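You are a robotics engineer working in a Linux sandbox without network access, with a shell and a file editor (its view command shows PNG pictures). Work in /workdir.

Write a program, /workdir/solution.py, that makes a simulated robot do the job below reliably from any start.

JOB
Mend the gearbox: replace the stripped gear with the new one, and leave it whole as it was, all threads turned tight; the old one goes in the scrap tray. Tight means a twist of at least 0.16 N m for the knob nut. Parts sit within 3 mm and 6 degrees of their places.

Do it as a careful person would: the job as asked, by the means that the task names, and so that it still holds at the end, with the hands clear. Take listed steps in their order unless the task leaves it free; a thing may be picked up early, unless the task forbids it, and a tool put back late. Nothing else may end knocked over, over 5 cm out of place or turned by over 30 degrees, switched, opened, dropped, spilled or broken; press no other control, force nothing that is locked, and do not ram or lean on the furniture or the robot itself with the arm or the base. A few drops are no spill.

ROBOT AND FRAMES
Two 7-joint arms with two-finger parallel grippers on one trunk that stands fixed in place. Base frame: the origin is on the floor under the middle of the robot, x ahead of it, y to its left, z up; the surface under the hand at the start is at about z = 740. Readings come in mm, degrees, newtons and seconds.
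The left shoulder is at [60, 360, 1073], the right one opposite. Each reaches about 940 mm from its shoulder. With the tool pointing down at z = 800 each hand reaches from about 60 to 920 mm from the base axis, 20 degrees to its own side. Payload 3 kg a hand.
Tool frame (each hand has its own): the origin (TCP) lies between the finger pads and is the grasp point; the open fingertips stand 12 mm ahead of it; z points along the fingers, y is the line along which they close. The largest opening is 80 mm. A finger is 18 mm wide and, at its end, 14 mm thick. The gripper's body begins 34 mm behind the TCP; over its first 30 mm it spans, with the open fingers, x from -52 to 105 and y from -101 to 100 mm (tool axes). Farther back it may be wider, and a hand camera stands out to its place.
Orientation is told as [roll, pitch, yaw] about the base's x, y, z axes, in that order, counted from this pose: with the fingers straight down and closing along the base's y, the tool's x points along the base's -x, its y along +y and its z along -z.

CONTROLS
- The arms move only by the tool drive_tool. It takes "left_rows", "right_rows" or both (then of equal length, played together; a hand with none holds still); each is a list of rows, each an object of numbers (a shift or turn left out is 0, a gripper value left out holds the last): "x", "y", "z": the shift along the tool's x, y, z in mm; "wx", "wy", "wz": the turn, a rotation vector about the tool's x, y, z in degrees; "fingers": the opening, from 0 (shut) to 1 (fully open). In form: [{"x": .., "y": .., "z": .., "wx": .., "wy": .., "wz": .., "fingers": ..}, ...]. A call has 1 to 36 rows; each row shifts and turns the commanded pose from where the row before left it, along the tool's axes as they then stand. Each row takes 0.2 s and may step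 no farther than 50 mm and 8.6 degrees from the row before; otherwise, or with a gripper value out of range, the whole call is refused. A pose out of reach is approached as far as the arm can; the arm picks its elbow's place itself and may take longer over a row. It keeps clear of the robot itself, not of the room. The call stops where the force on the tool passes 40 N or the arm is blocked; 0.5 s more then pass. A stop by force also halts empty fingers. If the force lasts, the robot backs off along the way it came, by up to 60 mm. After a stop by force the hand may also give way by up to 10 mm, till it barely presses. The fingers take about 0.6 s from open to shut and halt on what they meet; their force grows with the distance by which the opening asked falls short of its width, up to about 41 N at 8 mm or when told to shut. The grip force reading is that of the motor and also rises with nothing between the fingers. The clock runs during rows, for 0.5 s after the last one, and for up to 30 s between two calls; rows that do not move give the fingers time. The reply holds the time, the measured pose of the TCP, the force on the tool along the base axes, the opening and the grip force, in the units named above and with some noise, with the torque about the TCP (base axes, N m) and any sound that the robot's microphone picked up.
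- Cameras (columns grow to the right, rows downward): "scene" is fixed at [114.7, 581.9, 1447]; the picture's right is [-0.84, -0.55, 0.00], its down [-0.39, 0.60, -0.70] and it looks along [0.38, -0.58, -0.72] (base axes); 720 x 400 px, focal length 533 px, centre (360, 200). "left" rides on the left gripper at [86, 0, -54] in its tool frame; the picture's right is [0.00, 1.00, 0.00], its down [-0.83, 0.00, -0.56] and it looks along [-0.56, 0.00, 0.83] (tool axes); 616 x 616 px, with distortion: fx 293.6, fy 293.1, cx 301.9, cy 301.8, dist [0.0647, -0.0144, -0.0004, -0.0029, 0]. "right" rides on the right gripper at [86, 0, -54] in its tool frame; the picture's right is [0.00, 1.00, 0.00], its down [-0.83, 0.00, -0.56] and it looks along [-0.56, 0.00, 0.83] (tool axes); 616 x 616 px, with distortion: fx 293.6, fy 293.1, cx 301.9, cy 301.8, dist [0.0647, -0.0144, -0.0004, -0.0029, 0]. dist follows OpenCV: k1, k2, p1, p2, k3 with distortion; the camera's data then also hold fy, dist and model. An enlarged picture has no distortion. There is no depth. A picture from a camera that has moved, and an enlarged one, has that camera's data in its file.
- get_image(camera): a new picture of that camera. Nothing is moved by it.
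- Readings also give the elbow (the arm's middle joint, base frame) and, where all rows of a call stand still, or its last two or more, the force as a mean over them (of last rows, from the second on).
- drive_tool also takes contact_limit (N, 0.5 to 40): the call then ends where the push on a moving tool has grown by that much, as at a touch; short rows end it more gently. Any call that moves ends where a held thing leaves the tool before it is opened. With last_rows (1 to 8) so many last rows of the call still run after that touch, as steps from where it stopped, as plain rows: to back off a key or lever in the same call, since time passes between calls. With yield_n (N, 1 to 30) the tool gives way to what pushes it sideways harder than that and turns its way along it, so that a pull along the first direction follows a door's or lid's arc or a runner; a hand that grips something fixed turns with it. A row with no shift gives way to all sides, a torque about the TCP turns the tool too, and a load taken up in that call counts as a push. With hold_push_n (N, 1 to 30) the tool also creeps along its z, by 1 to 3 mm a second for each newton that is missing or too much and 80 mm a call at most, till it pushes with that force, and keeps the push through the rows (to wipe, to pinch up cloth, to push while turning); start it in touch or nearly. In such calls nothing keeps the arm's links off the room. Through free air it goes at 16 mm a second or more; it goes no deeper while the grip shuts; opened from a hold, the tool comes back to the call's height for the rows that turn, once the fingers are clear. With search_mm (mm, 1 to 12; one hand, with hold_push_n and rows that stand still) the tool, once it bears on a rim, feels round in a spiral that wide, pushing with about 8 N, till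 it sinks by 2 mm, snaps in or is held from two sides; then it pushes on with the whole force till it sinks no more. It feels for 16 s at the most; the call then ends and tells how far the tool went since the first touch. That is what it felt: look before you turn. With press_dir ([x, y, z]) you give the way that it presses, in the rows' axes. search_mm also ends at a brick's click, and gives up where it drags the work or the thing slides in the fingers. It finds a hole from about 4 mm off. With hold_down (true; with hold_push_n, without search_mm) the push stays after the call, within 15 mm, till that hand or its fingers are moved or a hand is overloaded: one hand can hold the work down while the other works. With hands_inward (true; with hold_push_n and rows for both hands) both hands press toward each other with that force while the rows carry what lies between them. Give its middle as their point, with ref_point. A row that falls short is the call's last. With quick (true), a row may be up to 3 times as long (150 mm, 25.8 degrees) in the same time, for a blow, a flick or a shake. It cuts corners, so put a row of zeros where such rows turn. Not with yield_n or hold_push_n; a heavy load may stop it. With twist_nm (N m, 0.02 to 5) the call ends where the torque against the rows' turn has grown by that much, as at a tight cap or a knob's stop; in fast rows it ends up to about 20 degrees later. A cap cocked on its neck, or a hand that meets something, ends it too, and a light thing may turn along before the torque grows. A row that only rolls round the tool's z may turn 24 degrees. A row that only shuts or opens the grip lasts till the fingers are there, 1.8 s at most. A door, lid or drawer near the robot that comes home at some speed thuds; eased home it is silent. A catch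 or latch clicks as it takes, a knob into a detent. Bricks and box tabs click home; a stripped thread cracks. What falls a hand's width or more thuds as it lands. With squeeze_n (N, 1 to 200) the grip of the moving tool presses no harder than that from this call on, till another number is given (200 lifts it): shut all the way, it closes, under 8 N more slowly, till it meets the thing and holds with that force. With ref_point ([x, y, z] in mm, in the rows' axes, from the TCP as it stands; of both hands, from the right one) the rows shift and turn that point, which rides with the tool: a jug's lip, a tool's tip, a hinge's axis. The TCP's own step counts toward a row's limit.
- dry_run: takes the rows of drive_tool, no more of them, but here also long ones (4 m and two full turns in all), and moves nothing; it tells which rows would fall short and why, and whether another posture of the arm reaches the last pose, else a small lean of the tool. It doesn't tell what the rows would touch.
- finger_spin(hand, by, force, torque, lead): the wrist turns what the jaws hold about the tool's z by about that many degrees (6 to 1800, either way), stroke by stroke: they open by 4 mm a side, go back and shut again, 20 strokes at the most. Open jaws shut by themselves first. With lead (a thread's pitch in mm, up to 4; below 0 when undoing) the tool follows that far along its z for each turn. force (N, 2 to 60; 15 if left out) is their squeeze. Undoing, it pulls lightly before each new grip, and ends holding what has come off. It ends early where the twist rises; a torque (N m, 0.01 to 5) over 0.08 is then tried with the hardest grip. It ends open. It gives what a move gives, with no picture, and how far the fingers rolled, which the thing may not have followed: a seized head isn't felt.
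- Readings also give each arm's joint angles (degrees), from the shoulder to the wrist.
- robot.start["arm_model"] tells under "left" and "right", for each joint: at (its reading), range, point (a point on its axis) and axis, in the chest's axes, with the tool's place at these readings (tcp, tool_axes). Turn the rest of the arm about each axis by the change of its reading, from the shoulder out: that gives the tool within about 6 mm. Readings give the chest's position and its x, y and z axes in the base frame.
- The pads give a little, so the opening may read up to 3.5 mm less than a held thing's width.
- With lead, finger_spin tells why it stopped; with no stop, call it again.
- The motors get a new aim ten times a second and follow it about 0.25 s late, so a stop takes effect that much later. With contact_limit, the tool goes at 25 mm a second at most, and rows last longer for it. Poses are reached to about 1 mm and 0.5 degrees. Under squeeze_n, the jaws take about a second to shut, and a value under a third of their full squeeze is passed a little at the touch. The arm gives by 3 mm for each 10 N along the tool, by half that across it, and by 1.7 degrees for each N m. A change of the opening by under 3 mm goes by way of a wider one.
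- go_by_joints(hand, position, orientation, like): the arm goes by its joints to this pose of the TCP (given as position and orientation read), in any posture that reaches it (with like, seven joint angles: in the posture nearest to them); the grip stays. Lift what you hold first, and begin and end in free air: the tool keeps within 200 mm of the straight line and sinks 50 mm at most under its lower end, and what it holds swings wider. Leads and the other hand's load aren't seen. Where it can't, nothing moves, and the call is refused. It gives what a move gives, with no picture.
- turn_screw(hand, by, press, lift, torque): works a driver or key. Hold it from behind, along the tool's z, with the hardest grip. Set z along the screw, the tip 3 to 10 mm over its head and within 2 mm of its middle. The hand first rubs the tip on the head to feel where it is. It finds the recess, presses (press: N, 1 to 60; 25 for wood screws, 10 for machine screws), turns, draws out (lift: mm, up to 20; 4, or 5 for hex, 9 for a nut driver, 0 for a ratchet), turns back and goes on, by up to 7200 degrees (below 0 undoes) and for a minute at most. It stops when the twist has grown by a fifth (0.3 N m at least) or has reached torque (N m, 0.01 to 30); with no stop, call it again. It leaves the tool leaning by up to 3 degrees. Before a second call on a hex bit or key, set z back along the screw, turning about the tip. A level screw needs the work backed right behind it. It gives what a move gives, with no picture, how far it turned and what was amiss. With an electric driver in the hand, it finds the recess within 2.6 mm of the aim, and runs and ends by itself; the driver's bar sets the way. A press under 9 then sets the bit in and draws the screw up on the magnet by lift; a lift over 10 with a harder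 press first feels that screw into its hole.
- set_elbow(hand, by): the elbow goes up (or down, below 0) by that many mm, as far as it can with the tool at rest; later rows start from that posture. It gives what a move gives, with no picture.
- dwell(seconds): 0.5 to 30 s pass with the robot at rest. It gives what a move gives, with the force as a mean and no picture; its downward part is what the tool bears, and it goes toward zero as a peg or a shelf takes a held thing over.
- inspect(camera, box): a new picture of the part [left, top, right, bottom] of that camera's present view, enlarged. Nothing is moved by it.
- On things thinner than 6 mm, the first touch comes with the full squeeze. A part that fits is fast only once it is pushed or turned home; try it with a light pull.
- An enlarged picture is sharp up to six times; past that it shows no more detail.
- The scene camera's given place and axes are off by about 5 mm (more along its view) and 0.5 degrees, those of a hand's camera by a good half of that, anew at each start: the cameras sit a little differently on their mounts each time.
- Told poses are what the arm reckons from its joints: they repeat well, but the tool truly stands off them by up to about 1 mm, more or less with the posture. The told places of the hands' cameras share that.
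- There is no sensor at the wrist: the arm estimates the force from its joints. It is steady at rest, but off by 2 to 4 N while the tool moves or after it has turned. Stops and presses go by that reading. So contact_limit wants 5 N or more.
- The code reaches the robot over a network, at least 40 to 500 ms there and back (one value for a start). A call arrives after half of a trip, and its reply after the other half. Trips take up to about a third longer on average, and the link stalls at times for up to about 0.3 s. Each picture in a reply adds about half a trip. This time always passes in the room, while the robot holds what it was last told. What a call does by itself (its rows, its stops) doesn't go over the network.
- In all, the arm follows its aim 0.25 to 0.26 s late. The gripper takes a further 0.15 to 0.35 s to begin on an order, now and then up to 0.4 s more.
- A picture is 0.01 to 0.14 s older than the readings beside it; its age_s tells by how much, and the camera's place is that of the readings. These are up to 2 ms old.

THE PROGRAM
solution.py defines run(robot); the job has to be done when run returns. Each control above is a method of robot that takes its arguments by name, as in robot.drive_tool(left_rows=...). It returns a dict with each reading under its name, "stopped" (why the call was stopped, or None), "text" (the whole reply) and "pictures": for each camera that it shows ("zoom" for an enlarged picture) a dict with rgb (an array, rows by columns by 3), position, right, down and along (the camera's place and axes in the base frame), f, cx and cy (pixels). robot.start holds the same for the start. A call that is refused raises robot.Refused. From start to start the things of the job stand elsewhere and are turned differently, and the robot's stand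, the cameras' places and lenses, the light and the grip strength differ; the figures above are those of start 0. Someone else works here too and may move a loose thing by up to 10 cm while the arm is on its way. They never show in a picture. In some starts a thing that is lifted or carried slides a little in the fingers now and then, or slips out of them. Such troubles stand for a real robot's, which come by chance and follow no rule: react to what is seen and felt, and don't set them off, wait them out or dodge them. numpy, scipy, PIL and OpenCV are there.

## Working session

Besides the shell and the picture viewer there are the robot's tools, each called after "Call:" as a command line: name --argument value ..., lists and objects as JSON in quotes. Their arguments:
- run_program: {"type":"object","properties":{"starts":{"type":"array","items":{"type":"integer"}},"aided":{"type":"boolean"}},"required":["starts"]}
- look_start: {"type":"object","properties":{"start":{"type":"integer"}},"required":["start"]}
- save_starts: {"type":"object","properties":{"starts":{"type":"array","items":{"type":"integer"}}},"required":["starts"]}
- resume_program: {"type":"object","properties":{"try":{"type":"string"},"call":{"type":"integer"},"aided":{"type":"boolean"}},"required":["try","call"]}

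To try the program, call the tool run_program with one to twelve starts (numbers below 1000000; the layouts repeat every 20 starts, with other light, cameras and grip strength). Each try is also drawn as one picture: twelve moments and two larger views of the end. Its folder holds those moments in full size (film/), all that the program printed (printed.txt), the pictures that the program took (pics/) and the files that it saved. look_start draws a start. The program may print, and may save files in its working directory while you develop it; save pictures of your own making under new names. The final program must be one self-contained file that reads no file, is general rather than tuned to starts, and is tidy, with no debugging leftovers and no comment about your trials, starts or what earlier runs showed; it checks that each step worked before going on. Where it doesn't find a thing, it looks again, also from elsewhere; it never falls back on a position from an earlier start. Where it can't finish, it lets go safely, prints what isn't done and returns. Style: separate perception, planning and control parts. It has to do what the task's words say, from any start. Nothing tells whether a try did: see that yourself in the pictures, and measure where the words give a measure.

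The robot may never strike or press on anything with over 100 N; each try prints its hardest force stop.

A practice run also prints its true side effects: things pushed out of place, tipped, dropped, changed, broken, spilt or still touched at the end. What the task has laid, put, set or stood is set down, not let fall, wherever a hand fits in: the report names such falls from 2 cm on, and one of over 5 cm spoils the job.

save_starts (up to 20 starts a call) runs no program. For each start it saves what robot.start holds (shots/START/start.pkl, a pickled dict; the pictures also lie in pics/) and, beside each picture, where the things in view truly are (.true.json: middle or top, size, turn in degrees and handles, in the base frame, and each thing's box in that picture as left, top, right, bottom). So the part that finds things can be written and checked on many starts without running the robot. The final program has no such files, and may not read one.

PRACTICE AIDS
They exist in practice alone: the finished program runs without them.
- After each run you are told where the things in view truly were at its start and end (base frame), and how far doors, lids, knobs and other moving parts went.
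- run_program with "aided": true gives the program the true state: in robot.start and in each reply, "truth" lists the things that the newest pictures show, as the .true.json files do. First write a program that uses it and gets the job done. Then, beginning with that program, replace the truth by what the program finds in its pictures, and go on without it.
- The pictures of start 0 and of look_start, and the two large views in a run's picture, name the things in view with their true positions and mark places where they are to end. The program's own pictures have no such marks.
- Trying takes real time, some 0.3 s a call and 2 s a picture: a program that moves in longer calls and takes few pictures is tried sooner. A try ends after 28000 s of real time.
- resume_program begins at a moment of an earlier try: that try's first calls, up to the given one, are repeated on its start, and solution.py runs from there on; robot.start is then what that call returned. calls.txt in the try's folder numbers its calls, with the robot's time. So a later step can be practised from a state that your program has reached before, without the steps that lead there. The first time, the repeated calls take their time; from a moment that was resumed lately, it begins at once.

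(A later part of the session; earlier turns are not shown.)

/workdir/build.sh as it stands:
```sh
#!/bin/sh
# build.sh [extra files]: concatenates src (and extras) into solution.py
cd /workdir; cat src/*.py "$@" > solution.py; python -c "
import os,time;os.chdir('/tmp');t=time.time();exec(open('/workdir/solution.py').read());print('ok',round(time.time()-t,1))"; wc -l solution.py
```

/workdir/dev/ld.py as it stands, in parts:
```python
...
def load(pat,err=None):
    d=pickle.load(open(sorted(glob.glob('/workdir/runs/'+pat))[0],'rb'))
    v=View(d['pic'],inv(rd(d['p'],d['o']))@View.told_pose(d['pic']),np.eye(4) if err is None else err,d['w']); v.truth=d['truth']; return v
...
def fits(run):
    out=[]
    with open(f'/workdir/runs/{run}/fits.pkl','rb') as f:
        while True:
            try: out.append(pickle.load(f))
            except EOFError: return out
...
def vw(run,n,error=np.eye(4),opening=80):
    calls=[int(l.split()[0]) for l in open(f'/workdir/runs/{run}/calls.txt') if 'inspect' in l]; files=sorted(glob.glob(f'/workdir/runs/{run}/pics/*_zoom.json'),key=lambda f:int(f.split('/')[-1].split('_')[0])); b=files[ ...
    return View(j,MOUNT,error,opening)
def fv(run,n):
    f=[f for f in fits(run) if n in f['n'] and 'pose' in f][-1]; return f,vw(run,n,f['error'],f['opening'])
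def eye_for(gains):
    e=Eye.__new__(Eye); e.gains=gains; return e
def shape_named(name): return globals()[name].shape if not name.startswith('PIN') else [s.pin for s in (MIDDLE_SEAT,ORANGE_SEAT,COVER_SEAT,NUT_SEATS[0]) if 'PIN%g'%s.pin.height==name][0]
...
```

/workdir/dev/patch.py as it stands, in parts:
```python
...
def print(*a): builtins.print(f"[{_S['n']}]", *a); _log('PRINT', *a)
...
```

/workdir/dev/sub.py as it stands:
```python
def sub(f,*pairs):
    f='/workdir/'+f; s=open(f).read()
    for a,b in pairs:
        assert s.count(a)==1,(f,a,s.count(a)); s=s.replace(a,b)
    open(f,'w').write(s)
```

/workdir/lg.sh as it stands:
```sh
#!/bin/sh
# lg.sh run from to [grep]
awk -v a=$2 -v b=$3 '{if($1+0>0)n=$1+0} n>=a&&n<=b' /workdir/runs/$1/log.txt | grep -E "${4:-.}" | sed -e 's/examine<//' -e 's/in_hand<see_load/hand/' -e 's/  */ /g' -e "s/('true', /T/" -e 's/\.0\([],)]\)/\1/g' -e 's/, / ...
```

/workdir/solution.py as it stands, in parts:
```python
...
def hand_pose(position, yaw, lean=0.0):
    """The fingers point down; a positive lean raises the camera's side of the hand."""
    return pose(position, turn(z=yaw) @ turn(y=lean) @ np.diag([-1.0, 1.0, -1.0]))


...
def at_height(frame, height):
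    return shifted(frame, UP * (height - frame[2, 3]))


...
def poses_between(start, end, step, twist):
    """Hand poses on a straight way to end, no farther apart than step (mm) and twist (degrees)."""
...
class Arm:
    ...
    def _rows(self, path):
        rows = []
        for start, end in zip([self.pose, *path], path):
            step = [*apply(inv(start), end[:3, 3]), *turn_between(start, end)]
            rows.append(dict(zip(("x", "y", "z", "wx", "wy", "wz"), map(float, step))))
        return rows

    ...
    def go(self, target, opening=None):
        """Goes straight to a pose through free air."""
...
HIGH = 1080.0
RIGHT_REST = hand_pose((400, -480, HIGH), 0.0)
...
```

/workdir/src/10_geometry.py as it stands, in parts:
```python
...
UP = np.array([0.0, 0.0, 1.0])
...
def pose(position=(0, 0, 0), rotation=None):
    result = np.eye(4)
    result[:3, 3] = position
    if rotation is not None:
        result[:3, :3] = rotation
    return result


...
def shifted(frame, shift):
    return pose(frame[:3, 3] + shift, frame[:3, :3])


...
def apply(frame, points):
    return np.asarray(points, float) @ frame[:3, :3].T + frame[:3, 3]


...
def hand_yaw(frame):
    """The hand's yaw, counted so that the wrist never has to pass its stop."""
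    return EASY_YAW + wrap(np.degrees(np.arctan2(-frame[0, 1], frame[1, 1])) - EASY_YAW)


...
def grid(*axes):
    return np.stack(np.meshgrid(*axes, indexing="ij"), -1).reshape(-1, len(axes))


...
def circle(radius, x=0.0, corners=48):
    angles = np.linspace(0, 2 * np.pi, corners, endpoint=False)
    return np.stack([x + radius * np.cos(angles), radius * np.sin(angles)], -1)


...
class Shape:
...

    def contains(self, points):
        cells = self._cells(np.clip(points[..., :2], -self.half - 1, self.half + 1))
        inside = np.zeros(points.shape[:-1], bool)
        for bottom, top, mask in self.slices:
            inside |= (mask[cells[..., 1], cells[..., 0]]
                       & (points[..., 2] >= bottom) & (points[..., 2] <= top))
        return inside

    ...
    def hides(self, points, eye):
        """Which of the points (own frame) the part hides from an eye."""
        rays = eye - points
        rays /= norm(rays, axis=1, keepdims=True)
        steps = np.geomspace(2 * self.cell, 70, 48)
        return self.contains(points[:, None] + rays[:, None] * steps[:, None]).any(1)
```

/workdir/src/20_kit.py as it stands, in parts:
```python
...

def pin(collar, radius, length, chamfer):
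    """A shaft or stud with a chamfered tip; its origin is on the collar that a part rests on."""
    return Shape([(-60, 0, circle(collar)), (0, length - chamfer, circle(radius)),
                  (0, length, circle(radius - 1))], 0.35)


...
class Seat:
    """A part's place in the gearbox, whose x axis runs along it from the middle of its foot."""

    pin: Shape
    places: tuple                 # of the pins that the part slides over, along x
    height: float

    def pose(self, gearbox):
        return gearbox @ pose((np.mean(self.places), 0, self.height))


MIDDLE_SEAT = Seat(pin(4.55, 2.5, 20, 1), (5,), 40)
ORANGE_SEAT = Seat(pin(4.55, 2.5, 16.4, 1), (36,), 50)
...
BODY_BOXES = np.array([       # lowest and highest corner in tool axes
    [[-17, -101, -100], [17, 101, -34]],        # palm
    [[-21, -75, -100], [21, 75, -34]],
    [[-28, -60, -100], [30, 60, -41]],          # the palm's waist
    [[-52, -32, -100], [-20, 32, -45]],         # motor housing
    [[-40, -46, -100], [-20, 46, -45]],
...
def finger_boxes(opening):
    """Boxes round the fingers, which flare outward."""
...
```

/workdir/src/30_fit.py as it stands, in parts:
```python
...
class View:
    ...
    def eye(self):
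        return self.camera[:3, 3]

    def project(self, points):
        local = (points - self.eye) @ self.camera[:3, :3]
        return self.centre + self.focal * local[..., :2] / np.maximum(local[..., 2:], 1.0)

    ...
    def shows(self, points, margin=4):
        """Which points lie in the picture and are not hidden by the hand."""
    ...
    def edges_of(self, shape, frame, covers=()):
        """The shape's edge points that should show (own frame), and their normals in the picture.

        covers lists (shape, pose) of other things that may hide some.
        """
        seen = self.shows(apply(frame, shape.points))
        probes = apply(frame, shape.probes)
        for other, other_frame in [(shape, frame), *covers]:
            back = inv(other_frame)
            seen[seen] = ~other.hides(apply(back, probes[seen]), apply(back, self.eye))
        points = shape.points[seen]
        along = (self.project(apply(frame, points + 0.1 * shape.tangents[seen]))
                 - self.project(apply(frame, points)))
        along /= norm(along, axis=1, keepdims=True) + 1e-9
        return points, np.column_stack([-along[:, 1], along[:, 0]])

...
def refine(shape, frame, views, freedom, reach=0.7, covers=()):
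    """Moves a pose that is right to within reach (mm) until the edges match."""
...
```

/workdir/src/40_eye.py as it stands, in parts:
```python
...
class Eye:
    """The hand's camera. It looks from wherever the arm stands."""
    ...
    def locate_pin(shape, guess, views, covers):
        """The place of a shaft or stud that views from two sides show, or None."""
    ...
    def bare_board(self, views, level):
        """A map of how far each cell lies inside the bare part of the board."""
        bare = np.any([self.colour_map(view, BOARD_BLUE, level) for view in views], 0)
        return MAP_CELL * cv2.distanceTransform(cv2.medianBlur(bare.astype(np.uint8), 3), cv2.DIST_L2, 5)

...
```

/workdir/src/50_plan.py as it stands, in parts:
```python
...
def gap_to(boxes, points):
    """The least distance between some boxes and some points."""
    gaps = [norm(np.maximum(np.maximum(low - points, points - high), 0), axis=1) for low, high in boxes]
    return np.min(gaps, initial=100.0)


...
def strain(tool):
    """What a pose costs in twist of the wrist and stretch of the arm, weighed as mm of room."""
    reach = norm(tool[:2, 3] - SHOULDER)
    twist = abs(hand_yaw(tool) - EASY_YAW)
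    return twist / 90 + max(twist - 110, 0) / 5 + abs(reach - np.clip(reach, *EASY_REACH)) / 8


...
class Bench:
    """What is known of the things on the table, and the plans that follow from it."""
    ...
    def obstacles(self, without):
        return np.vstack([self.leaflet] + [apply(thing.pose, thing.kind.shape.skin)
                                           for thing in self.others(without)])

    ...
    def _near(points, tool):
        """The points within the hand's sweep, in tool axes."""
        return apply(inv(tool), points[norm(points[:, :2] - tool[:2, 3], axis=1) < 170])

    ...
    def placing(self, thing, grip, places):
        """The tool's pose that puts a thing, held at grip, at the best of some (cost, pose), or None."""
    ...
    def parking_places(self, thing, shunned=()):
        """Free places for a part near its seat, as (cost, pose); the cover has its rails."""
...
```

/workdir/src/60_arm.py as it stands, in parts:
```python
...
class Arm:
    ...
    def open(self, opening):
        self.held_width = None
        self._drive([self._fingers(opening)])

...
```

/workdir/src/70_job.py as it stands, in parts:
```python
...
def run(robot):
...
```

View /workdir/pics/a.png

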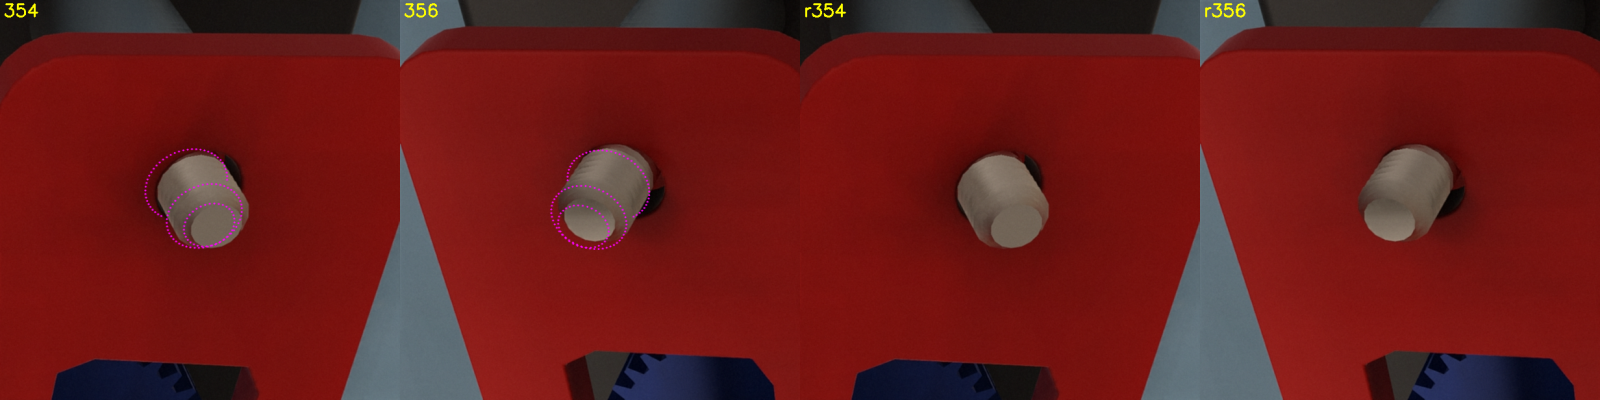

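```bash
cd /workdir && cat > /tmp/e2.py <<'E'
exec(open('dev/sub.py').read())
sub('src/10_geometry.py',
("""    def contains(self, points):
""","""    def edges(self, eye):
        \"\"\"Points on the edges, the edges' directions there, and points just outside of them.\"\"\"
        return self.points, self.tangents, self.probes

    def contains(self, points):
"""),
("""        return self.contains(points[:, None] + rays[:, None] * steps[:, None]).any(1)
""","""        return self.contains(points[:, None] + rays[:, None] * steps[:, None]).any(1)


class Pin(Shape):
    \"\"\"A shaft or stud with a chamfered tip; its origin is on the collar that a part rests on.\"\"\"

    def __init__(self, collar, radius, length, chamfer):
        super().__init__([(-60, 0, circle(collar)), (0, length - chamfer, circle(radius)),
                          (0, length, circle(radius - 1))], 0.35)
        self.flanks = grid([-radius, radius], np.arange(0.5, length - chamfer, 0.3))

    def edges(self, eye):
        \"\"\"Its rims, and the two lines that outline it as seen from the eye.\"\"\"
        across = np.cross(UP, eye)
        plane = np.array([across / norm(across), UP])
        outline = self.flanks @ plane, np.tile(UP, (len(self.flanks), 1)), (self.flanks * [1.06, 1]) @ plane
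        return [np.vstack(pair) for pair in zip(super().edges(eye), outline)]
"""))
s=open('src/20_kit.py').read()
a=s.index('def pin(');b=s.index('BORE = ')
s=s[:a]+s[b:]
s=s.replace('Seat(pin(','Seat(Pin(').replace('Pin(3.4, 3,','Pin(3, 3,').replace('    pin: Shape','    pin: Pin')
open('src/20_kit.py','w').write(s)
sub('src/30_fit.py',
("""        seen = self.shows(apply(frame, shape.points))
        probes = apply(frame, shape.probes)
""","""        points, tangents, probes = shape.edges(apply(inv(frame), self.eye))
        seen = self.shows(apply(frame, points))
"""),
("other.hides(apply(back, probes[seen]),","other.hides(apply(back @ frame, probes[seen]),"),
("""        points = shape.points[seen]
        along = (self.project(apply(frame, points + 0.1 * shape.tangents[seen]))
                 - self.project(apply(frame, points)))
""","""        points = points[seen]
        along = self.project(apply(frame, points + 0.1 * tangents[seen])) - self.project(apply(frame, points))
"""))
E
python /tmp/e2.py; cat > dev/t8.py <<'E'
exec(open('/workdir/dev/ld.py').read())
import sys,os
from multiprocessing import Pool
def one(run):
    out=[]
    for f in fits(run):
        if f['name'].startswith('PIN'):
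            vs=[vw(run,n,f['error'],f['opening']) for n in f['n']]; sh=shape_named(f['name'])
            r=Eye.locate_pin(sh,f['guess'],vs,[])
            bad=shifted(f['guess'],(0,0,0)); 
            if r is None: out.append(f['name']+' NONE'); continue
            T=pose(r,f['guess'][:3,:3])
            out.append(f"{min(refine(sh,T,[v],(0,1)).score for v in vs):.2f}/{norm(r-f['pose'][:3,3]):.1f}/z{r[2]-f['guess'][2,3]:+.1f}")
    return run[4:]+' '+' '.join(out)
with Pool(8) as p: print('\n'.join(p.map(one,[os.path.basename(r) for r in sorted(glob.glob('runs/'+sys.argv[1]+'_*'))])))
E
nproc; python dev/t8.py 012; W=140 ./lg.sh 012_start10 140 175 "===|COVER|feel|open"; W=140 ./lg.sh 012_start10 302 312
```

```text
2
start1 0.90/0.0/z-0.1 0.88/0.0/z-0.1 0.86/0.1/z+0.3 0.87/0.0/z+0.3 0.77/0.1/z+0.0 0.80/0.1/z+0.1
start10 0.84/0.0/z-0.4 0.87/0.2/z-0.3 0.85/0.2/z-0.2 0.85/0.2/z-0.5 0.79/0.0/z-0.1 0.78/0.3/z-0.8
start11 0.83/0.0/z-0.1 0.83/0.2/z+0.3 0.77/0.1/z-0.1 0.77/0.0/z-0.0 0.73/0.2/z-0.3 0.72/0.3/z-0.4
start12 0.85/0.1/z-0.5 0.87/0.1/z-0.0 0.84/0.0/z+0.3 0.84/0.0/z-0.2 0.81/0.0/z-0.2 0.79/0.0/z-0.4
start13 0.84/0.0/z+0.1 0.86/0.5/z+0.2 0.80/0.4/z-0.5 0.82/0.4/z-0.4 0.77/0.8/z+0.6
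start14 0.88/0.4/z-0.3 0.90/0.4/z+0.4 0.83/0.1/z-0.1 0.85/0.0/z+0.4 0.77/0.2/z+0.1 0.77/0.2/z-0.3
start17 0.85/0.3/z-0.4 0.89/0.0/z+0.2 0.80/0.2/z+0.3 0.82/0.2/z+0.1 0.77/0.0/z+0.0 0.81/0.1/z-0.2
start2 0.81/0.1/z+0.3 0.84/0.4/z-0.2 0.73/0.1/z-0.1 0.78/0.0/z+0.1 0.74/0.0/z-0.0 0.77/0.0/z-0.1
start3 0.83/0.4/z+0.7 0.82/0.0/z+0.2 0.67/0.0/z+0.0 0.74/0.5/z+0.4 0.71/0.0/z-0.1 0.74/0.0/z+0.1
start6 0.89/0.1/z+0.0 0.88/0.4/z+0.3 0.86/0.0/z-0.4 0.88/0.0/z-0.5 0.80/0.0/z-0.2 0.79/0.1/z-0.2
start8 0.87/0.0/z-0.3 0.84/0.3/z-0.3 0.85/0.1/z-0.1 0.87/0.0/z-0.1 0.79/0.0/z+0.1 0.81/0.0/z-0.2
start9 0.79/0.4/z+0.2 0.84/0.2/z+0.3 0.75/0.0/z+0.4 0.75/0.0/z+0.4 0.72/0.0/z+0.1 0.77/0.1/z-0.5
141 FIT see<_comes_free COVER [514.27,198.03,808.84] y-89.7 t0.1 s0.80 T[514,199,813],-90,0)
143 feel_to<_lift<_comes_free [513.6,119.4,865.6] [-0.1,0.1,5.4] F [2.2,-1.2,1.1] Tz -0.16 w 23.7 g 30.0 
148 feel_to<_lower_onto<park [514,-71.2,763.3] [0.1,-0.1,-89.8] F [2.1,-0.6,0.3] Tz 0.11 w 23.7 g 30.1 
150 open<_let_go<park [513.8,-71.1,763.2] [0.2,-0.2,-89.8] F [0.8,-0.2,-1.3] Tz 0.19 w 42.6 g 0.0 
===== 151 cover park
155 FIT see<take COVER [514.2,198.1,808.94] y-89.8 t0.5 s0.86 T[514,199,813],-90,0)
156 feel_to<_close_on<take [513.9,198.1,817.6] [0,0.2,-89.9] F [0.6,0.3,-1.6] Tz -0.09 w 52.6 g 0.1 
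157 FIT see<_close_on COVER [514.21,198.14,809.03] y-89.7 t0.2 s0.84 T[514,199,813],-90,0)
159 feel_to<_lift<take [513.9,197.7,843.6] [0,0.2,-89.9] F [0.2,0.4,-0.3] Tz -0.14 w 34.9 g 30.8 
160 FIT hand<_lift COVER [514.27,197.57,834.76] y-89.7 t3.9 s0.86 T[514,199,839],-90,0)
164 FIT hand<_lower_onto COVER [423.83,408.72,768.64] y-90.0 t4.2 s0.92 T[424,410,774],-90,4)
165 feel_to<_lower_onto<park [422.4,409.4,762.2] [0.2,0.2,-90] F [-0.6,1,-0.7] Tz -0.1 w 34.9 g 31.0 
166 FIT hand<_lower_onto COVER [422.9,409.28,753.26] y-90.0 t0.4 s0.94 T[423,410,758],-90,0)
167 open<_let_go<park [422.5,409.4,762.3] [0.2,0.2,-90] F [-0.3,0.8,-0.2] Tz -0.19 w 52.8 g 0.1 
===== 168 orange gear park
172 feel_to<_close_on<take [514.5,162.3,820.1] [0,0.1,-90.2] F [-1,0.3,-0.9] Tz 0.04 w 29.9 g 0.1 
302 go<travel<take [420.9,410.7,795.1] [3.2,-1.7,-90.1] F [-0.3,0.1,-0.5] Tz 0.09 w 53.3 g 0.1 
303 FIT see<take COVER [423.66,409.24,747.82] y-90.0 t0.5 s0.96 T[423,410,752],-90,0)
304 feel_to<_close_on<take [423.3,409.5,762.3] [-0.1,0.1,-90.1] F [-0.9,-1.2,2.8] Tz -0.08 w 53.1 g 0.1 
305 FIT see<_close_on COVER [423.4,409.27,747.93] y-90.0 t0.2 s0.95 T[423,410,752],-90,0)
306 settle<_close_on<take [423.3,409.5,762.3] [0,0,-90.1] F [-1.4,-1,6.2] Tz -0.09 w 53.0 g 0.0 
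307 settle<_close_on<take [424.2,409.7,762.2] [0,0,-89.6] F [-0.3,-2,-0.6] Tz -0.08 w 53.3 g 0.1 STOP row 1 : the force on the tool passed i
308 settle<_close_on<take [423.8,409.1,762.1] [0,0,-90.1] F [-0.5,-2,2.8] Tz -0.18 w 53.1 g 0.2 
309 settle<_close_on<take [423.6,409.1,762.1] [0,0,-90.1] F [1.4,-1.8,4.8] Tz -0.19 w 53.0 g 0.1 
310 close<_close_on<take [423.9,408.9,762.3] [0.2,0.2,-90.1] F [0.8,0,-1.1] Tz -0.08 w 44.5 g 0.1 STOP row 1 : the force on the tool passed 
311 open<_close_on<take [423.9,408.8,762.2] [0.2,0.3,-90.2] F [0.1,-0.2,-0.7] Tz -0.11 w 53.4 g 0.0 
312 go<_close_on<take [420.8,411.5,795.4] [3.3,-1.8,-90.2] F [0,-2,-1.1] Tz -0.12 w 53.4 g 0.1 
```

```bash
cd /workdir && for r in runs/011_* runs/012_*; do echo "$(basename $r) $(grep CAL $r/log.txt | python -c "
import sys,re
l=sys.stdin.read(); n=[float(x) for x in re.findall(r'-?\d+\.?\d*(?:e-?\d+)?',l)]
print(int(n[0]),'lvl %.2f'%((n[3]+n[6])/2-82),'mount',n[7:13])") $(grep -E 'FIT.*see<_close_on (NUT|NEW_GEAR|ORANGE)' $r/log.txt | sed -E 's/.*, (7[45][0-9]\.[0-9]*)\] y.*/\1/' | grep -E '^7' | tr '\n' ' ') | $(grep -E 'feel_to<(_lower_onto|put_down)' $r/log.txt | grep -E 'w 3[45]\.' | grep STOP | sed -E 's/.*, (76[0-9]\.[0-9]*)\] .*/\1/' | grep -E '^76' | tr '\n' ' ')"; done; W=150 ./lg.sh 012_start12 180 188;  W=150 ./lg.sh 012_start12 275 280; W=150 ./lg.sh 012_start17 241 247; grep RAILS runs/012_start10/log.txt | cut -c1-120
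```

```text
011_start1 10 lvl 749.34 mount [-0.89, -1.38, 3.73, 0.11, 0.12, 0.0]  | 763.2 762.8 763.4 763.0 763.2 763.4 
011_start12 10 lvl 748.73 mount [1.79, -0.32, -4.86, -0.21, -0.12, -0.19]  | 762.1 762.1 762.0 762.0 762.3 762.3 763.1 
011_start13 10 lvl 749.33 mount [0.7, 1.84, -1.06, -0.19, 0.2, -0.12]  | 762.2 762.4 762.8 762.5 762.4 762.4 
011_start14 10 lvl 749.39 mount [0.81, -1.75, 3.0, 0.15, 0.06, -0.14]  | 763.1 763.1 762.8 762.6 763.4 763.5 
011_start5 10 lvl 748.91 mount [0.81, -0.92, 4.21, -0.08, 0.16, 0.04] 749.01 748.77 748.99 748.91 748.77 748.85 748.68 748.99 748.94  | 762.9 
011_start7 10 lvl 749.29 mount [3.89, -1.27, 0.66, 0.24, 0.01, 0.06] 749.58 749.16 749.3 749.32  | 763.1 763.1 762.8 763.0 762.4 
012_start1 10 lvl 749.30 mount [-0.87, -1.43, 3.81, 0.1, 0.11, 0.02] 749.43 748.74 749.25 749.44  | 
012_start10 9 lvl 748.13 mount [-1.57, 0.36, -3.95, 0.0, -0.27, 0.12] 747.94 747.95 748.1 748.19  | 
012_start11 10 lvl 749.16 mount [1.18, -1.33, -2.14, -0.09, 0.17, -0.1] 749.45 748.52 749.05 749.36  | 
012_start12 9 lvl 748.61 mount [1.93, -0.26, -4.64, -0.2, -0.12, -0.11] 747.8 748.14 748.34 748.27  | 769.5 
012_start13 10 lvl 749.13 mount [0.91, 1.82, -0.95, -0.19, 0.14, -0.02] 748.99 748.89 749.26  | 
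012_start14 10 lvl 749.62 mount [0.69, -1.7, 2.86, 0.14, 0.11, -0.2] 749.63 749.57 749.66 749.52 749.63 749.73  | 
012_start17 10 lvl 748.87 mount [-2.99, -0.75, 1.65, 0.07, 0.02, 0.25] 748.62 748.22 748.6 748.99 748.99  | 769.7 
012_start2 10 lvl 748.99 mount [0.58, 1.28, -1.78, -0.05, -0.11, 0.04] 748.94 748.81 749.4 749.23  | 
012_start3 7 lvl 748.99 mount [-2.07, 3.24, 7.27, -0.13, -0.03, 0.2] 749.04 749.04 748.89 749.18 749.05  | 769.0 
012_start6 10 lvl 748.76 mount [-1.01, 2.03, 0.13, 0.01, 0.02, 0.08] 748.37 748.46 748.9 748.58  | 
012_start8 10 lvl 749.62 mount [0.89, 2.38, 1.79, -0.05, 0.19, -0.02] 749.62 749.44 749.54 749.59  | 
012_start9 10 lvl 748.90 mount [0.44, 2.06, 2.12, -0.24, -0.04, 0.05] 749.25 748.85 749.14 749.29  | 
180 FIT see<_close_on OLD_GEAR [464.71,93.52,788.43] y-29.5 t0.2 s0.55 T[464,94,799],-89,0)
181 settle<_close_on<take [465.1,93.2,810] [-0.3,-0.3,-89.7] F [-1.5,0.4,2] Tz 0.11 w 32.2 g 0.1 
182 settle<_close_on<take [464.5,93.6,810.2] [0.1,0,-89.7] F [-0.7,-1,1.6] Tz -0.03 w 32.2 g 0.1 
183 close<_close_on<take [464.2,93.6,810.4] [0.1,0,-90.1] F [-1.9,0.7,0.5] Tz -0.15 w 12.0 g 35.9 STOP row 1 : the force on the tool passed its limit 
184 feel_to<_lift<take [464.4,93.5,835.9] [0.1,0,-90.1] F [-0.7,-0.1,-0.5] Tz 0.03 w 13.2 g 0.1 
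185 FIT hand<_lift OLD_GEAR [464.67,91.74,814.34] y-79.1 t0.6 s0.05 T[463,94,799],-84,0)
185 FIT hand<_lift OLD_GEAR [465.68,90.81,825.26] y-22.9 t29.0 s0.11 cpu2.5 T[463,94,799],-84,0)
PRINT stripped gear: it does not sit properly in the fingers; trying again
186 go<travel<put_down_by_feel [464.1,93.6,856] [0.1,0,-90.2] F [0.8,-0.6,0] Tz 0.11 w 13.2 g 0.0 
187 go<travel<put_down_by_feel [539,249.2,855.5] [0.1,0,-90.1] F [0.6,-0.7,0.1] Tz 0.34 w 13.2 g 0.0 
188 go<travel<put_down_by_feel [539,248.5,807.9] [-0.1,0.1,-90.1] F [0.5,-0.2,-1.6] Tz 0.1 w 13.2 g 0.0 
275 FIT hand<_align ORANGE_GEAR [464.94,62.04,817.25] y-93.6 t0.3 s0.76 T[464,63,831],-89,0)
276 _push_home<fit<transfer [464.3,61.8,820.5] [0.4,0.3,-90] F [0.1,0.2,0.3] Tz 0.17 w 11.2 g 36.0 
277 FIT hand<_push_home ORANGE_GEAR [464.93,61.77,798.28] y-93.6 t0.3 s0.63 T[464,63,812],-89,0)
278 open<_let_go<fit [463.9,61.9,820.4] [0.3,0.3,-90] F [-0.6,-0.3,0.5] Tz 0.14 w 25.2 g 0.0 STOP row 1 : the force on the tool passed its limit at 40
279 go<rise<_let_go [463.9,62.4,852] [0.3,0.3,-89.9] F [-0.6,-0.2,-0.3] Tz 0.02 w 25.2 g 0.1 
280 FIT see<fit ORANGE_GEAR [464.9,62.54,798.34] y-94.1 t0.2 s0.74 T[464,64,812],-89,0)
===== 280 cover fit
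241 FIT see<take ORANGE_GEAR [530.67,298.13,748.62] y0.1 t0.3 s0.81 T[530,298,762],-100,0)
242 feel_to<_close_on<take [530.5,297.8,770.3] [0.1,0.2,-45.1] F [0.2,0.4,1.9] Tz -0.11 w 29.7 g 0.1 
243 FIT see<_close_on ORANGE_GEAR [530.99,298.09,748.22] y0.1 t0.3 s0.82 T[530,298,762],-100,0)
244 settle<_close_on<take [531.2,298,770.2] [0,-0.2,-44.7] F [2,0.2,2.5] Tz -0.08 w 29.7 g 0.1 
245 close<_close_on<take [531.2,297.9,770.1] [-0.1,-0.1,-44.8] F [-1.2,0.6,6.2] Tz -0.12 w 23.5 g 1.1 STOP row 1 : the force on the tool passed its li
246 open<_close_on<take [531.1,297.9,770.1] [0,-0.2,-44.8] F [0.8,-0.2,0.8] Tz -0.12 w 30.4 g 0.0 
247 go<_close_on<take [530.7,298.3,802.4] [0,0.3,-45.3] F [-0.2,0.8,-0.2] Tz 0.0 w 30.4 g 0.2 
28   FIT examine<spot<survey RAILS [398.36, 68.35, 747.14] y-89.9 t0.0 s0.55 cpu0.2
29   FIT examine<spot<survey RAILS [398.4, 178.37, 747.85] y-89.9 t0.0 s0.95 cpu0.2
```

```bash
cd /workdir && cat >> dev/ld.py <<'E'
def bench_at(run,n):
    F=fits(run); st=[f for f in F if f['name']=='state' and f['n'][0]<=n][-1]; b=Bench()
    for t,p in zip(b.things,st['poses']): t.pose=p
    b.leaflet=st['leaflet']; sv=[f for f in F if f['name']=='survey'][0]
    e=eye_for(sv['gains']); b.bare=e.bare_board([vw(run,k,sv['error']) for k in sv['n']],b.level); return b,e
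E
cat > /tmp/t.py <<'E'
exec(open('/workdir/dev/ld.py').read())
b,e=bench_at('012_start10',151)
for t in b.things: print(t.name,t.pose[:3,3])
pl=b.parking_places(b.cover); print([(round(c,1),p[:3,3].round()) for c,p in pl[:3]], sum(c<0 for c,p in pl))
f,v=fv('012_start10',160); grip=inv(v.tool)@f['pose']; print(grip)
T=pl[0][1]@inv(grip); print(T[:3,3],hand_yaw(T),strain(T)); near=b._near(b.obstacles(b.cover),T); print(gap_to(BODY_BOXES,near),gap_to(finger_boxes(53),near))
T=b.placing(b.cover,grip,pl); print(T[:3,3],hand_yaw(T),strain(T))
E
python /tmp/t.py; W=150 ./lg.sh 012_start3 77 96; echo; W=150 ./lg.sh 012_start14 149 160; W=150 ./lg.sh 012_start14 260 273
```

```text
gearbox [513.48 198.84 748.13]
knob nut [513.11 365.41 748.36]
knob nut [514.39 -71.76 748.16]
cover [514.19 198.13 808.73]
orange gear [513.52 162.84 798.13]
stripped gear [513.48 193.84 788.13]
new gear [533.19 451.93 748.74]
blue gear [513.45 222.84 778.13]
scrap tray [566.42  39.65 747.3 ]
cover rest [398.4  178.37 747.85]
[(np.float64(-5.0), array([398., 178., 760.])), (np.float64(-5.0), array([398., 178., 760.])), (np.float64(-4.7), array([398., 187., 760.]))] 70
[[-1.   -0.    0.    0.41]
 [-0.    1.   -0.07 -0.33]
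 [-0.   -0.07 -1.    8.73]
 [ 0.    0.    0.    1.  ]]
[397.49 178.77 768.54] -269.926358340105 15.984453427355504
2.5000667183529686 34.22910318586155
[424.14 408.33 756.81] -89.9313956717352 0.0007622703140533026
77 FIT see<_comes_free COVER [461.54,100.98,809.8] y-90.3 t0.2 s0.74 T[463,101,813],-90,0)
78 close<_comes_free<unscrew [462.1,180.8,841] [-0.1,-0.1,5.4] F [4.5,2.4,1.8] Tz 0.24 w 23.5 g 34.5 
79 feel_to<_lift<_comes_free [461.8,180.7,866.6] [-0.1,-0.1,5.4] F [-1.2,0.5,-1.7] Tz -0.13 w 23.5 g 35.0 
80 FIT hand<_lift NUT [461.34,181.42,851.47] y7.0 t0.1 s0.78 T[462,181,860],-62,0)
81 go<travel<park [462.2,265.1,866.6] [0,-0.4,-90.1] F [-3,-2,0.1] Tz -0.19 w 0.0 g 27.3 STOP row 13 : the held thing left the tool; the commanded pos
PRINT knob nut: it slipped out of the fingers; trying again
82 go<travel<seek [462.1,265.1,919.3] [0,-0.4,-90] F [-4.3,-1.4,0] Tz -0.22 w 0.0 g 27.8 
83 go<travel<seek [463.3,268.6,918.8] [-0.3,0,-90] F [-2,-2.1,0.5] Tz -0.19 w 80.0 g 0.0 
85 FIT spot<seek NUT [461.6,242.1,749.78] y-2.4 t0.0 s0.86 T[462,241,758],-132,0)
86 go<travel<take [462,241.8,918.6] [0.4,-14,-90.2] F [-2.8,-1.1,-0.2] Tz -0.11 w 43.0 g 0.0 
87 go<travel<take [460.4,242.5,798.9] [0.2,-14,-90.2] F [-4.7,-1.2,-0.9] Tz -0.04 w 43.0 g 0.0 
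88 FIT see<take NUT [461.62,241.97,749.28] y-2.4 t0.1 s0.86 T[462,241,758],-132,0)
89 feel_to<_close_on<take [462.3,242.7,766.6] [-0.4,-14.2,-90] F [0.8,0.7,1.2] Tz -0.01 w 43.0 g 0.1 
90 FIT see<_close_on NUT [461.93,241.76,749.04] y-2.4 t0.0 s0.88 T[462,241,758],-132,0)
91 settle<_close_on<take [462.5,241.6,766.5] [0.1,-14,-89.6] F [1.5,1.1,0.8] Tz -0.06 w 43.0 g 0.0 
92 settle<_close_on<take [461.5,240.8,766.3] [0.1,-14,-90.2] F [1.9,1.2,-0.1] Tz -0.01 w 43.0 g 0.0 
93 settle<_close_on<take [462,242.5,765.5] [0.1,-14,-90.1] F [1.2,1.2,0.8] Tz -0.01 w 43.0 g 0.0 
94 settle<_close_on<take [462,241.8,766.7] [0.1,-14,-90.1] F [1,-0.2,-0.1] Tz 0.01 w 43.0 g 0.0 
95 close<_close_on<take [461.2,241.3,766.9] [0,-13.6,-90.1] F [1.5,-0.2,0.1] Tz -0.08 w 25.0 g 35.7 
96 feel_to<_lift<take [461.9,241.9,793.1] [0,-13.6,-90.1] F [0.1,1.1,-0.7] Tz 0.01 w 25.0 g 36.4 

149 FIT see<_comes_free COVER [563.81,-1.39,809.81] y-90.2 t0.4 s0.76 T[563,-1,813],-90,0)
150 close<_comes_free<unscrew [563.8,-81.1,841.5] [-0.1,-0.2,5.1] F [-0.1,2.9,-1.9] Tz -0.41 w 24.6 g 40.1 
151 feel_to<_lift<_comes_free [563.2,-81.6,867.9] [-0.1,-0.2,5.1] F [-1.1,1,-2.3] Tz -0.1 w 24.6 g 39.7 
152 FIT hand<_lift NUT [564.4,-81.66,852.16] y-57.5 t0.5 s0.89 T[563,-81,861],-7,0)
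153 go<travel<park [489,-134.2,867.2] [0.2,0.3,-90.1] F [-0.4,-1.1,1.7] Tz 0.24 w 0.0 g 31.8 STOP row 13 : the held thing left the tool; the commanded
PRINT knob nut: it slipped out of the fingers; trying again
154 go<travel<seek [488.8,-134.3,919.3] [0.2,0.3,-90.1] F [-1,-2.9,2.5] Tz 0.18 w 0.0 g 32.0 
155 go<travel<seek [489.6,-132.3,919.9] [0,0,-90.2] F [-0.5,-3.3,3.8] Tz 0.24 w 80.0 g 0.0 
157 FIT spot<seek NUT [488.93,-135.43,749.91] y14.5 t0.0 s0.92 T[488,-135,758],-115,0)
158 go<travel<take [488.5,-135.3,919.5] [0,0,-89.6] F [-1.1,-2.4,3.7] Tz 0.17 w 42.0 g 0.1 
159 go<travel<take [488.8,-135.5,797.8] [0.2,-0.1,-90.2] F [-1.6,-2.4,1.4] Tz 0.17 w 42.0 g 0.1 
160 FIT see<take NUT [488.74,-135.22,749.79] y14.5 t0.1 s0.93 T[488,-135,758],-115,0)
260 FIT see<_close_on ORANGE_GEAR [563.41,314.83,749.66] y-87.3 t0.1 s0.81 T[562,315,762],-90,0)
261 close<_close_on<take [563.7,314.8,771] [-0.1,0.2,-90.1] F [-0.2,0,0.7] Tz -0.08 w 11.2 g 41.5 
262 feel_to<_lift<take [563,314.5,796.7] [-0.1,0.3,-90.1] F [-0.6,-1,-1.6] Tz -0.04 w 11.2 g 40.8 
263 FIT hand<_lift ORANGE_GEAR [563.7,314.69,775.52] y-87.3 t0.3 s0.77 T[563,315,788],-90,0)
264 go<travel<measure_seat [563.3,315,867.5] [-0.2,-0.2,-90] F [-0.9,0.6,-2.7] Tz 0.07 w 11.2 g 41.3 
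265 go<travel<measure_seat [538,60.7,866.7] [-0.2,-0.2,-90.1] F [1.3,0,-1.6] Tz 0.12 w 0.0 g 32.0 STOP row 11 : the held thing left the tool; the comm
PRINT orange gear: it slipped out of the fingers; trying again
266 go<travel<seek [537.8,62.4,920.5] [-0.2,-0.2,-90] F [-1.7,0.6,-1.8] Tz -0.03 w 0.0 g 31.5 
267 go<travel<seek [538.8,63.8,919.3] [0.1,0.2,-90] F [-0.8,1.4,0] Tz -0.04 w 79.6 g 0.1 
269 FIT spot<seek ORANGE_GEAR [548.16,174.81,749.97] y-4.1 t0.0 s0.79 T[547,175,762],-81,0)
270 go<travel<take [547.7,174.9,919.4] [-0.1,-0.2,-90.2] F [0.9,0.7,-1.6] Tz 0.07 w 29.6 g 0.0 
271 go<travel<take [549,174.9,803.6] [0,0.3,-89.6] F [0.1,1.5,-1.4] Tz 0.11 w 29.6 g 0.1 
272 FIT see<take ORANGE_GEAR [548.73,175.46,749.58] y-4.1 t0.1 s0.81 T[547,175,762],-81,0)
273 feel_to<_close_on<take [548.4,175.9,771.2] [0,0.3,-90.1] F [0.8,-3.2,1.6] Tz 0.09 w 29.6 g 0.1 
```

```bash
cd /workdir && cp solution.py dev/sol_012.py && cat > dev/exp_dry.py <<'E'


def run(robot):
    arm, idle = Arm(robot, "left"), Arm(robot, "right")
    idle.go(at_height(idle.pose, HIGH)); idle.go(RIGHT_REST)
    print([j['range'] for j in robot.start['arm_model']['left']['joints']] if 'joints' in robot.start['arm_model']['left'] else robot.start['arm_model']['left'].keys())
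    out=open('dry.txt','w'); shown=set()
    for p in ((460,270),(400,-30),(560,-100),(560,400),(380,120)):
        arm.go(hand_pose((*p,900),-90))
        for lean in (-28,30,50):
            line=''
            for yaw in range(-270,91,20):
                T=hand_pose((*p,900),yaw+(1 if yaw<0 else -1),lean)
                rep=robot.dry_run(left_rows=arm._rows(poses_between(arm.pose,T,50,12)+[at_height(T,770)]))
                out.write(f"{p} {lean} {yaw} {({k:v for k,v in rep.items() if k!='truth'})}\n")
                bad='short' in rep['text'] and 'none' not in rep['text'].lower()
                if bad not in shown: shown.add(bad); print({k:str(v)[:400] for k,v in rep.items() if k!='truth'})
                line+='X' if bad else '.'
            print(p,lean,line)
E
./build.sh dev/exp_dry.py
```

```text
ok 0.5
1561 solution.py
```

Call:
run_program --starts '[0]' --aided true

```text
start 0: the program ran to its end; ended at 45 s after 292 calls; force stops 0; side effects: none; picture: runs/013_start0/film.png
truly, at the start (base frame, mm): blue gear middle [463.0, 124.0, 789.0], turned -90.0 degrees; new gear middle [401.0, 326.0, 759.0], turned -96.0 degrees; orange gear middle [463.0, 64.0, 812.0], turned -90.0 degrees; gearbox cover middle [463.0, 100.0, 813.0], turned -90.0 degrees; knob nut middle [463.0, 180.0, 824.0], turned -90.0 degrees; knob nut middle [463.0, 20.0, 824.0], turned -90.0 degrees; stripped gear middle [463.0, 95.0, 799.0], turned -90.0 degrees; scrap tray top [478.0, -135.0, 754.0], turned -90.0 degrees; gearbox base middle [463.0, 100.0, 786.0], turned -90.0 degrees; scrap tray middle [478.0, -135.0, 763.0], turned -90.0 degrees; gearbox repair board middle [428.0, 100.0, 751.0], turned -90.0 degrees; gearbox leaflet middle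 [699.0, 63.0, 873.0], turned -89.0 degrees; controller leaflet middle [932.0, -205.0, 873.0], turned -90.0 degrees; cup leaflet middle [932.0, 410.0, 873.0], turned -90.0 degrees
truly, at the end (base frame, mm): blue gear middle [463.0, 124.0, 789.0], turned -90.0 degrees; new gear middle [401.0, 326.0, 759.0], turned -96.0 degrees; orange gear middle [463.0, 64.0, 812.0], turned -90.0 degrees; gearbox cover middle [463.0, 100.0, 813.0], turned -90.0 degrees; knob nut middle [463.0, 180.0, 824.0], turned -90.0 degrees; stripped gear middle [463.0, 95.0, 799.0], turned -90.0 degrees; scrap tray top [478.0, -135.0, 754.0], turned -90.0 degrees; gearbox base middle [463.0, 100.0, 786.0], turned -90.0 degrees; gearbox repair board middle [428.0, 100.0, 751.0], turned -90.0 degrees; scrap tray middle [478.0, -135.0, 763.0], turned -90.0 degrees; gearbox leaflet middle [699.0, 63.0, 873.0], turned -89.0 degrees; black patch lead middle [548.0, -643.0, 743.0]; black patch plug middle [649.0, -598.0, 746.0], turned -90.0 degrees
dict_keys(['at', 'range', 'point', 'axis', 'slides', 'tcp', 'tool_axes'])
{'stopped': 'None', 'text': 'every row is in reach', 'every row is in reach': '', 'pictures': '{}'}
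(460, 270) -28 ...................
{'stopped': 'None', 'text': 'left hand would fall short: row 18, 19 (row 18: joint 2, 7 at its end (1 is at the shoulder); short by 1.0 mm and 9.0 degrees; another posture of the arm reaches the last pose)', 'left hand would fall short': 'row 18, 19 (row 18: joint 2, 7 at its end (1 is at the shoulder); short by 1.0 mm and 9.0 degrees; another posture of the arm reaches the last pose)', 'pictures': '{}'}
(460, 270) 30 X..................
(460, 270) 50 X...X..............
(400, -30) -28 ...................
(400, -30) 30 ...................
(400, -30) 50 ...................
(560, -100) -28 ...................
(560, -100) 30 ...................
(560, -100) 50 .........XXXXXX....
(560, 400) -28 X..................
(560, 400) 30 XX.................
(560, 400) 50 XX.................
(380, 120) -28 ...................
(380, 120) 30 ...................
(380, 120) 50 ..XX...............
```

```bash
cd /workdir && grep short runs/013_start0/dry.txt | sed -e "s/{'stopped.*would fall short: //" -e "s/', 'left hand.*//" | cut -c1-170 | head -20; python -c "
import pickle; s=pickle.load(open('shots/0/start.pkl','rb')); print(s['arm_model']['left']['range'])"; grep -n "seek" runs/012_start{1,2,6,8,9,10,11,12,13,17}/log.txt | grep FIT | cut -c1-190; for s in 1 9 11 13 17; do echo $s $(grep "=====" runs/012_start$s/log.txt | awk '{printf "%d ", $2-p; p=$2}'); done
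```

```text
(460, 270) 30 -270 row 18, 19 (row 18: joint 2, 7 at its end (1 is at the shoulder); short by 1.0 mm and 9.0 degrees; another posture of the arm reaches the last pose)
(460, 270) 50 -270 row 20, 21 (row 20: joint 5, 6 at its end (1 is at the shoulder); short by 1.0 mm and 8.0 degrees; another posture of the arm reaches the last pose)
(460, 270) 50 -190 row 14 (row 14: joint 5 at its end (1 is at the shoulder); short by 49.0 mm and 0.0 degrees; no clear posture reaches the last pose from here; it does 
(560, -100) 50 -90 row 6 (row 6: the arm is stretched; short by 119.0 mm and 2.0 degrees; no clear posture reaches the last pose from here; it does with the tool turned b
(560, -100) 50 -70 row 5, 6, 7 (row 5: the arm is stretched; short by 1.0 mm and 3.0 degrees; no clear posture reaches the last pose from here; it does with the tool turn
(560, -100) 50 -50 row 6, 7, 8, 9 (row 6: the arm is stretched; short by 1.0 mm and 3.0 degrees; no clear posture reaches the last pose from here)
(560, -100) 50 -30 row 8, 9, 10, 11 (row 8: the arm is stretched; short by 2.0 mm and 10.0 degrees; no clear posture reaches the last pose from here)
(560, -100) 50 -10 row 8, 9, 10, 11, 12 (row 8: the arm is stretched; short by 1.0 mm and 6.0 degrees; no clear posture reaches the last pose from here; it does with the 
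(560, -100) 50 10 row 11, 12, 14 (row 11: the arm is stretched; short by 3.0 mm and 8.0 degrees; no clear posture reaches the last pose from here; it does with the tool t
(560, 400) -28 -270 row 18, 19 (row 18: joint 7 at its end (1 is at the shoulder); short by 1.0 mm and 8.0 degrees; another posture of the arm reaches the last pose)
(560, 400) 30 -270 row 16, 17, 18, 19 (row 16: joint 2, 7 at its end (1 is at the shoulder); short by 2.0 mm and 6.0 degrees; another posture of the arm reaches the last 
(560, 400) 30 -250 row 16, 17 (row 16: joint 2, 7 at its end (1 is at the shoulder); short by 2.0 mm and 7.0 degrees; another posture of the arm reaches the last pose)
(560, 400) 50 -270 row 17, 18, 19, 20, 21 (row 17: joint 2, 7 at its end (1 is at the shoulder); short by 2.0 mm and 6.0 degrees; another posture of the arm reaches the l
(560, 400) 50 -250 row 18, 19 (row 18: joint 5, 6 at its end (1 is at the shoulder); short by 3.0 mm and 11.0 degrees; another posture of the arm reaches the last pose)
(380, 120) 50 -230 row 17 (row 17: joint 2, 5 at its end (1 is at the shoulder); short by 8.0 mm and 0.0 degrees; another posture of the arm reaches the last pose)
(380, 120) 50 -210 row 16 (row 16: joint 5 at its end (1 is at the shoulder); short by 37.0 mm and 0.0 degrees; no clear posture reaches the last pose from here; it does 
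[[-164.0, 164.0], [-99.0, 99.0], [-164.0, 164.0], [6.0, 174.0], [-164.0, 164.0], [-33.0, 179.0], [-209.0, 119.0]]
runs/012_start12/log.txt:201:197   FIT examine<spot<seek OLD_GEAR [413.35, -60.98, 747.3] y20.1 t0.0 s0.04 cpu0.4 ('true', [463.0, 94.0, 799.0], -84.0, 0)
runs/012_start12/log.txt:202:198   FIT examine<spot<seek OLD_GEAR [476.3, -74.15, 747.71] y1.9 t0.0 s0.09 cpu0.4 ('true', [463.0, 94.0, 799.0], -84.0, 0)
runs/012_start12/log.txt:203:199   FIT examine<spot<seek OLD_GEAR [442.0, 42.65, 750.11] y-22.0 t0.0 s0.01 cpu0.4 ('true', [463.0, 94.0, 799.0], -84.0, 0)
runs/012_start12/log.txt:204:200   FIT examine<spot<seek OLD_GEAR [455.45, 61.47, 762.63] y-24.0 t0.0 s0.05 cpu0.3 ('true', [463.0, 94.0, 799.0], -84.0, 0)
runs/012_start12/log.txt:205:201   FIT examine<spot<seek OLD_GEAR [418.82, -39.13, 761.17] y31.6 t0.0 s0.02 cpu0.4 ('true', [463.0, 94.0, 799.0], -84.0, 0)
runs/012_start12/log.txt:206:202   FIT examine<spot<seek OLD_GEAR [479.6, -54.95, 755.61] y-27.5 t0.0 s0.10 cpu0.4 ('true', [463.0, 94.0, 799.0], -84.0, 0)
runs/012_start12/log.txt:207:203   FIT examine<spot<seek OLD_GEAR [464.79, 93.37, 788.81] y0.6 t0.0 s0.57 cpu0.4 ('true', [463.0, 94.0, 799.0], -84.0, 0)
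runs/012_start17/log.txt:242:238   FIT examine<spot<seek ORANGE_GEAR [530.33, 298.23, 748.37] y0.2 t0.0 s0.82 cpu0.2 ('true', [530.0, 298.0, 762.0], -100.0, 0)
1 35 54 54 16 18 20 34 33 34 80
9 32 54 54 17 16 19 57 71 32 65
11 34 54 54 17 18 20 36 48 38 79
13 36 54 54 16 17 20 33 72 37
17 34 54 54 19 20 20 30 44 36 105
```

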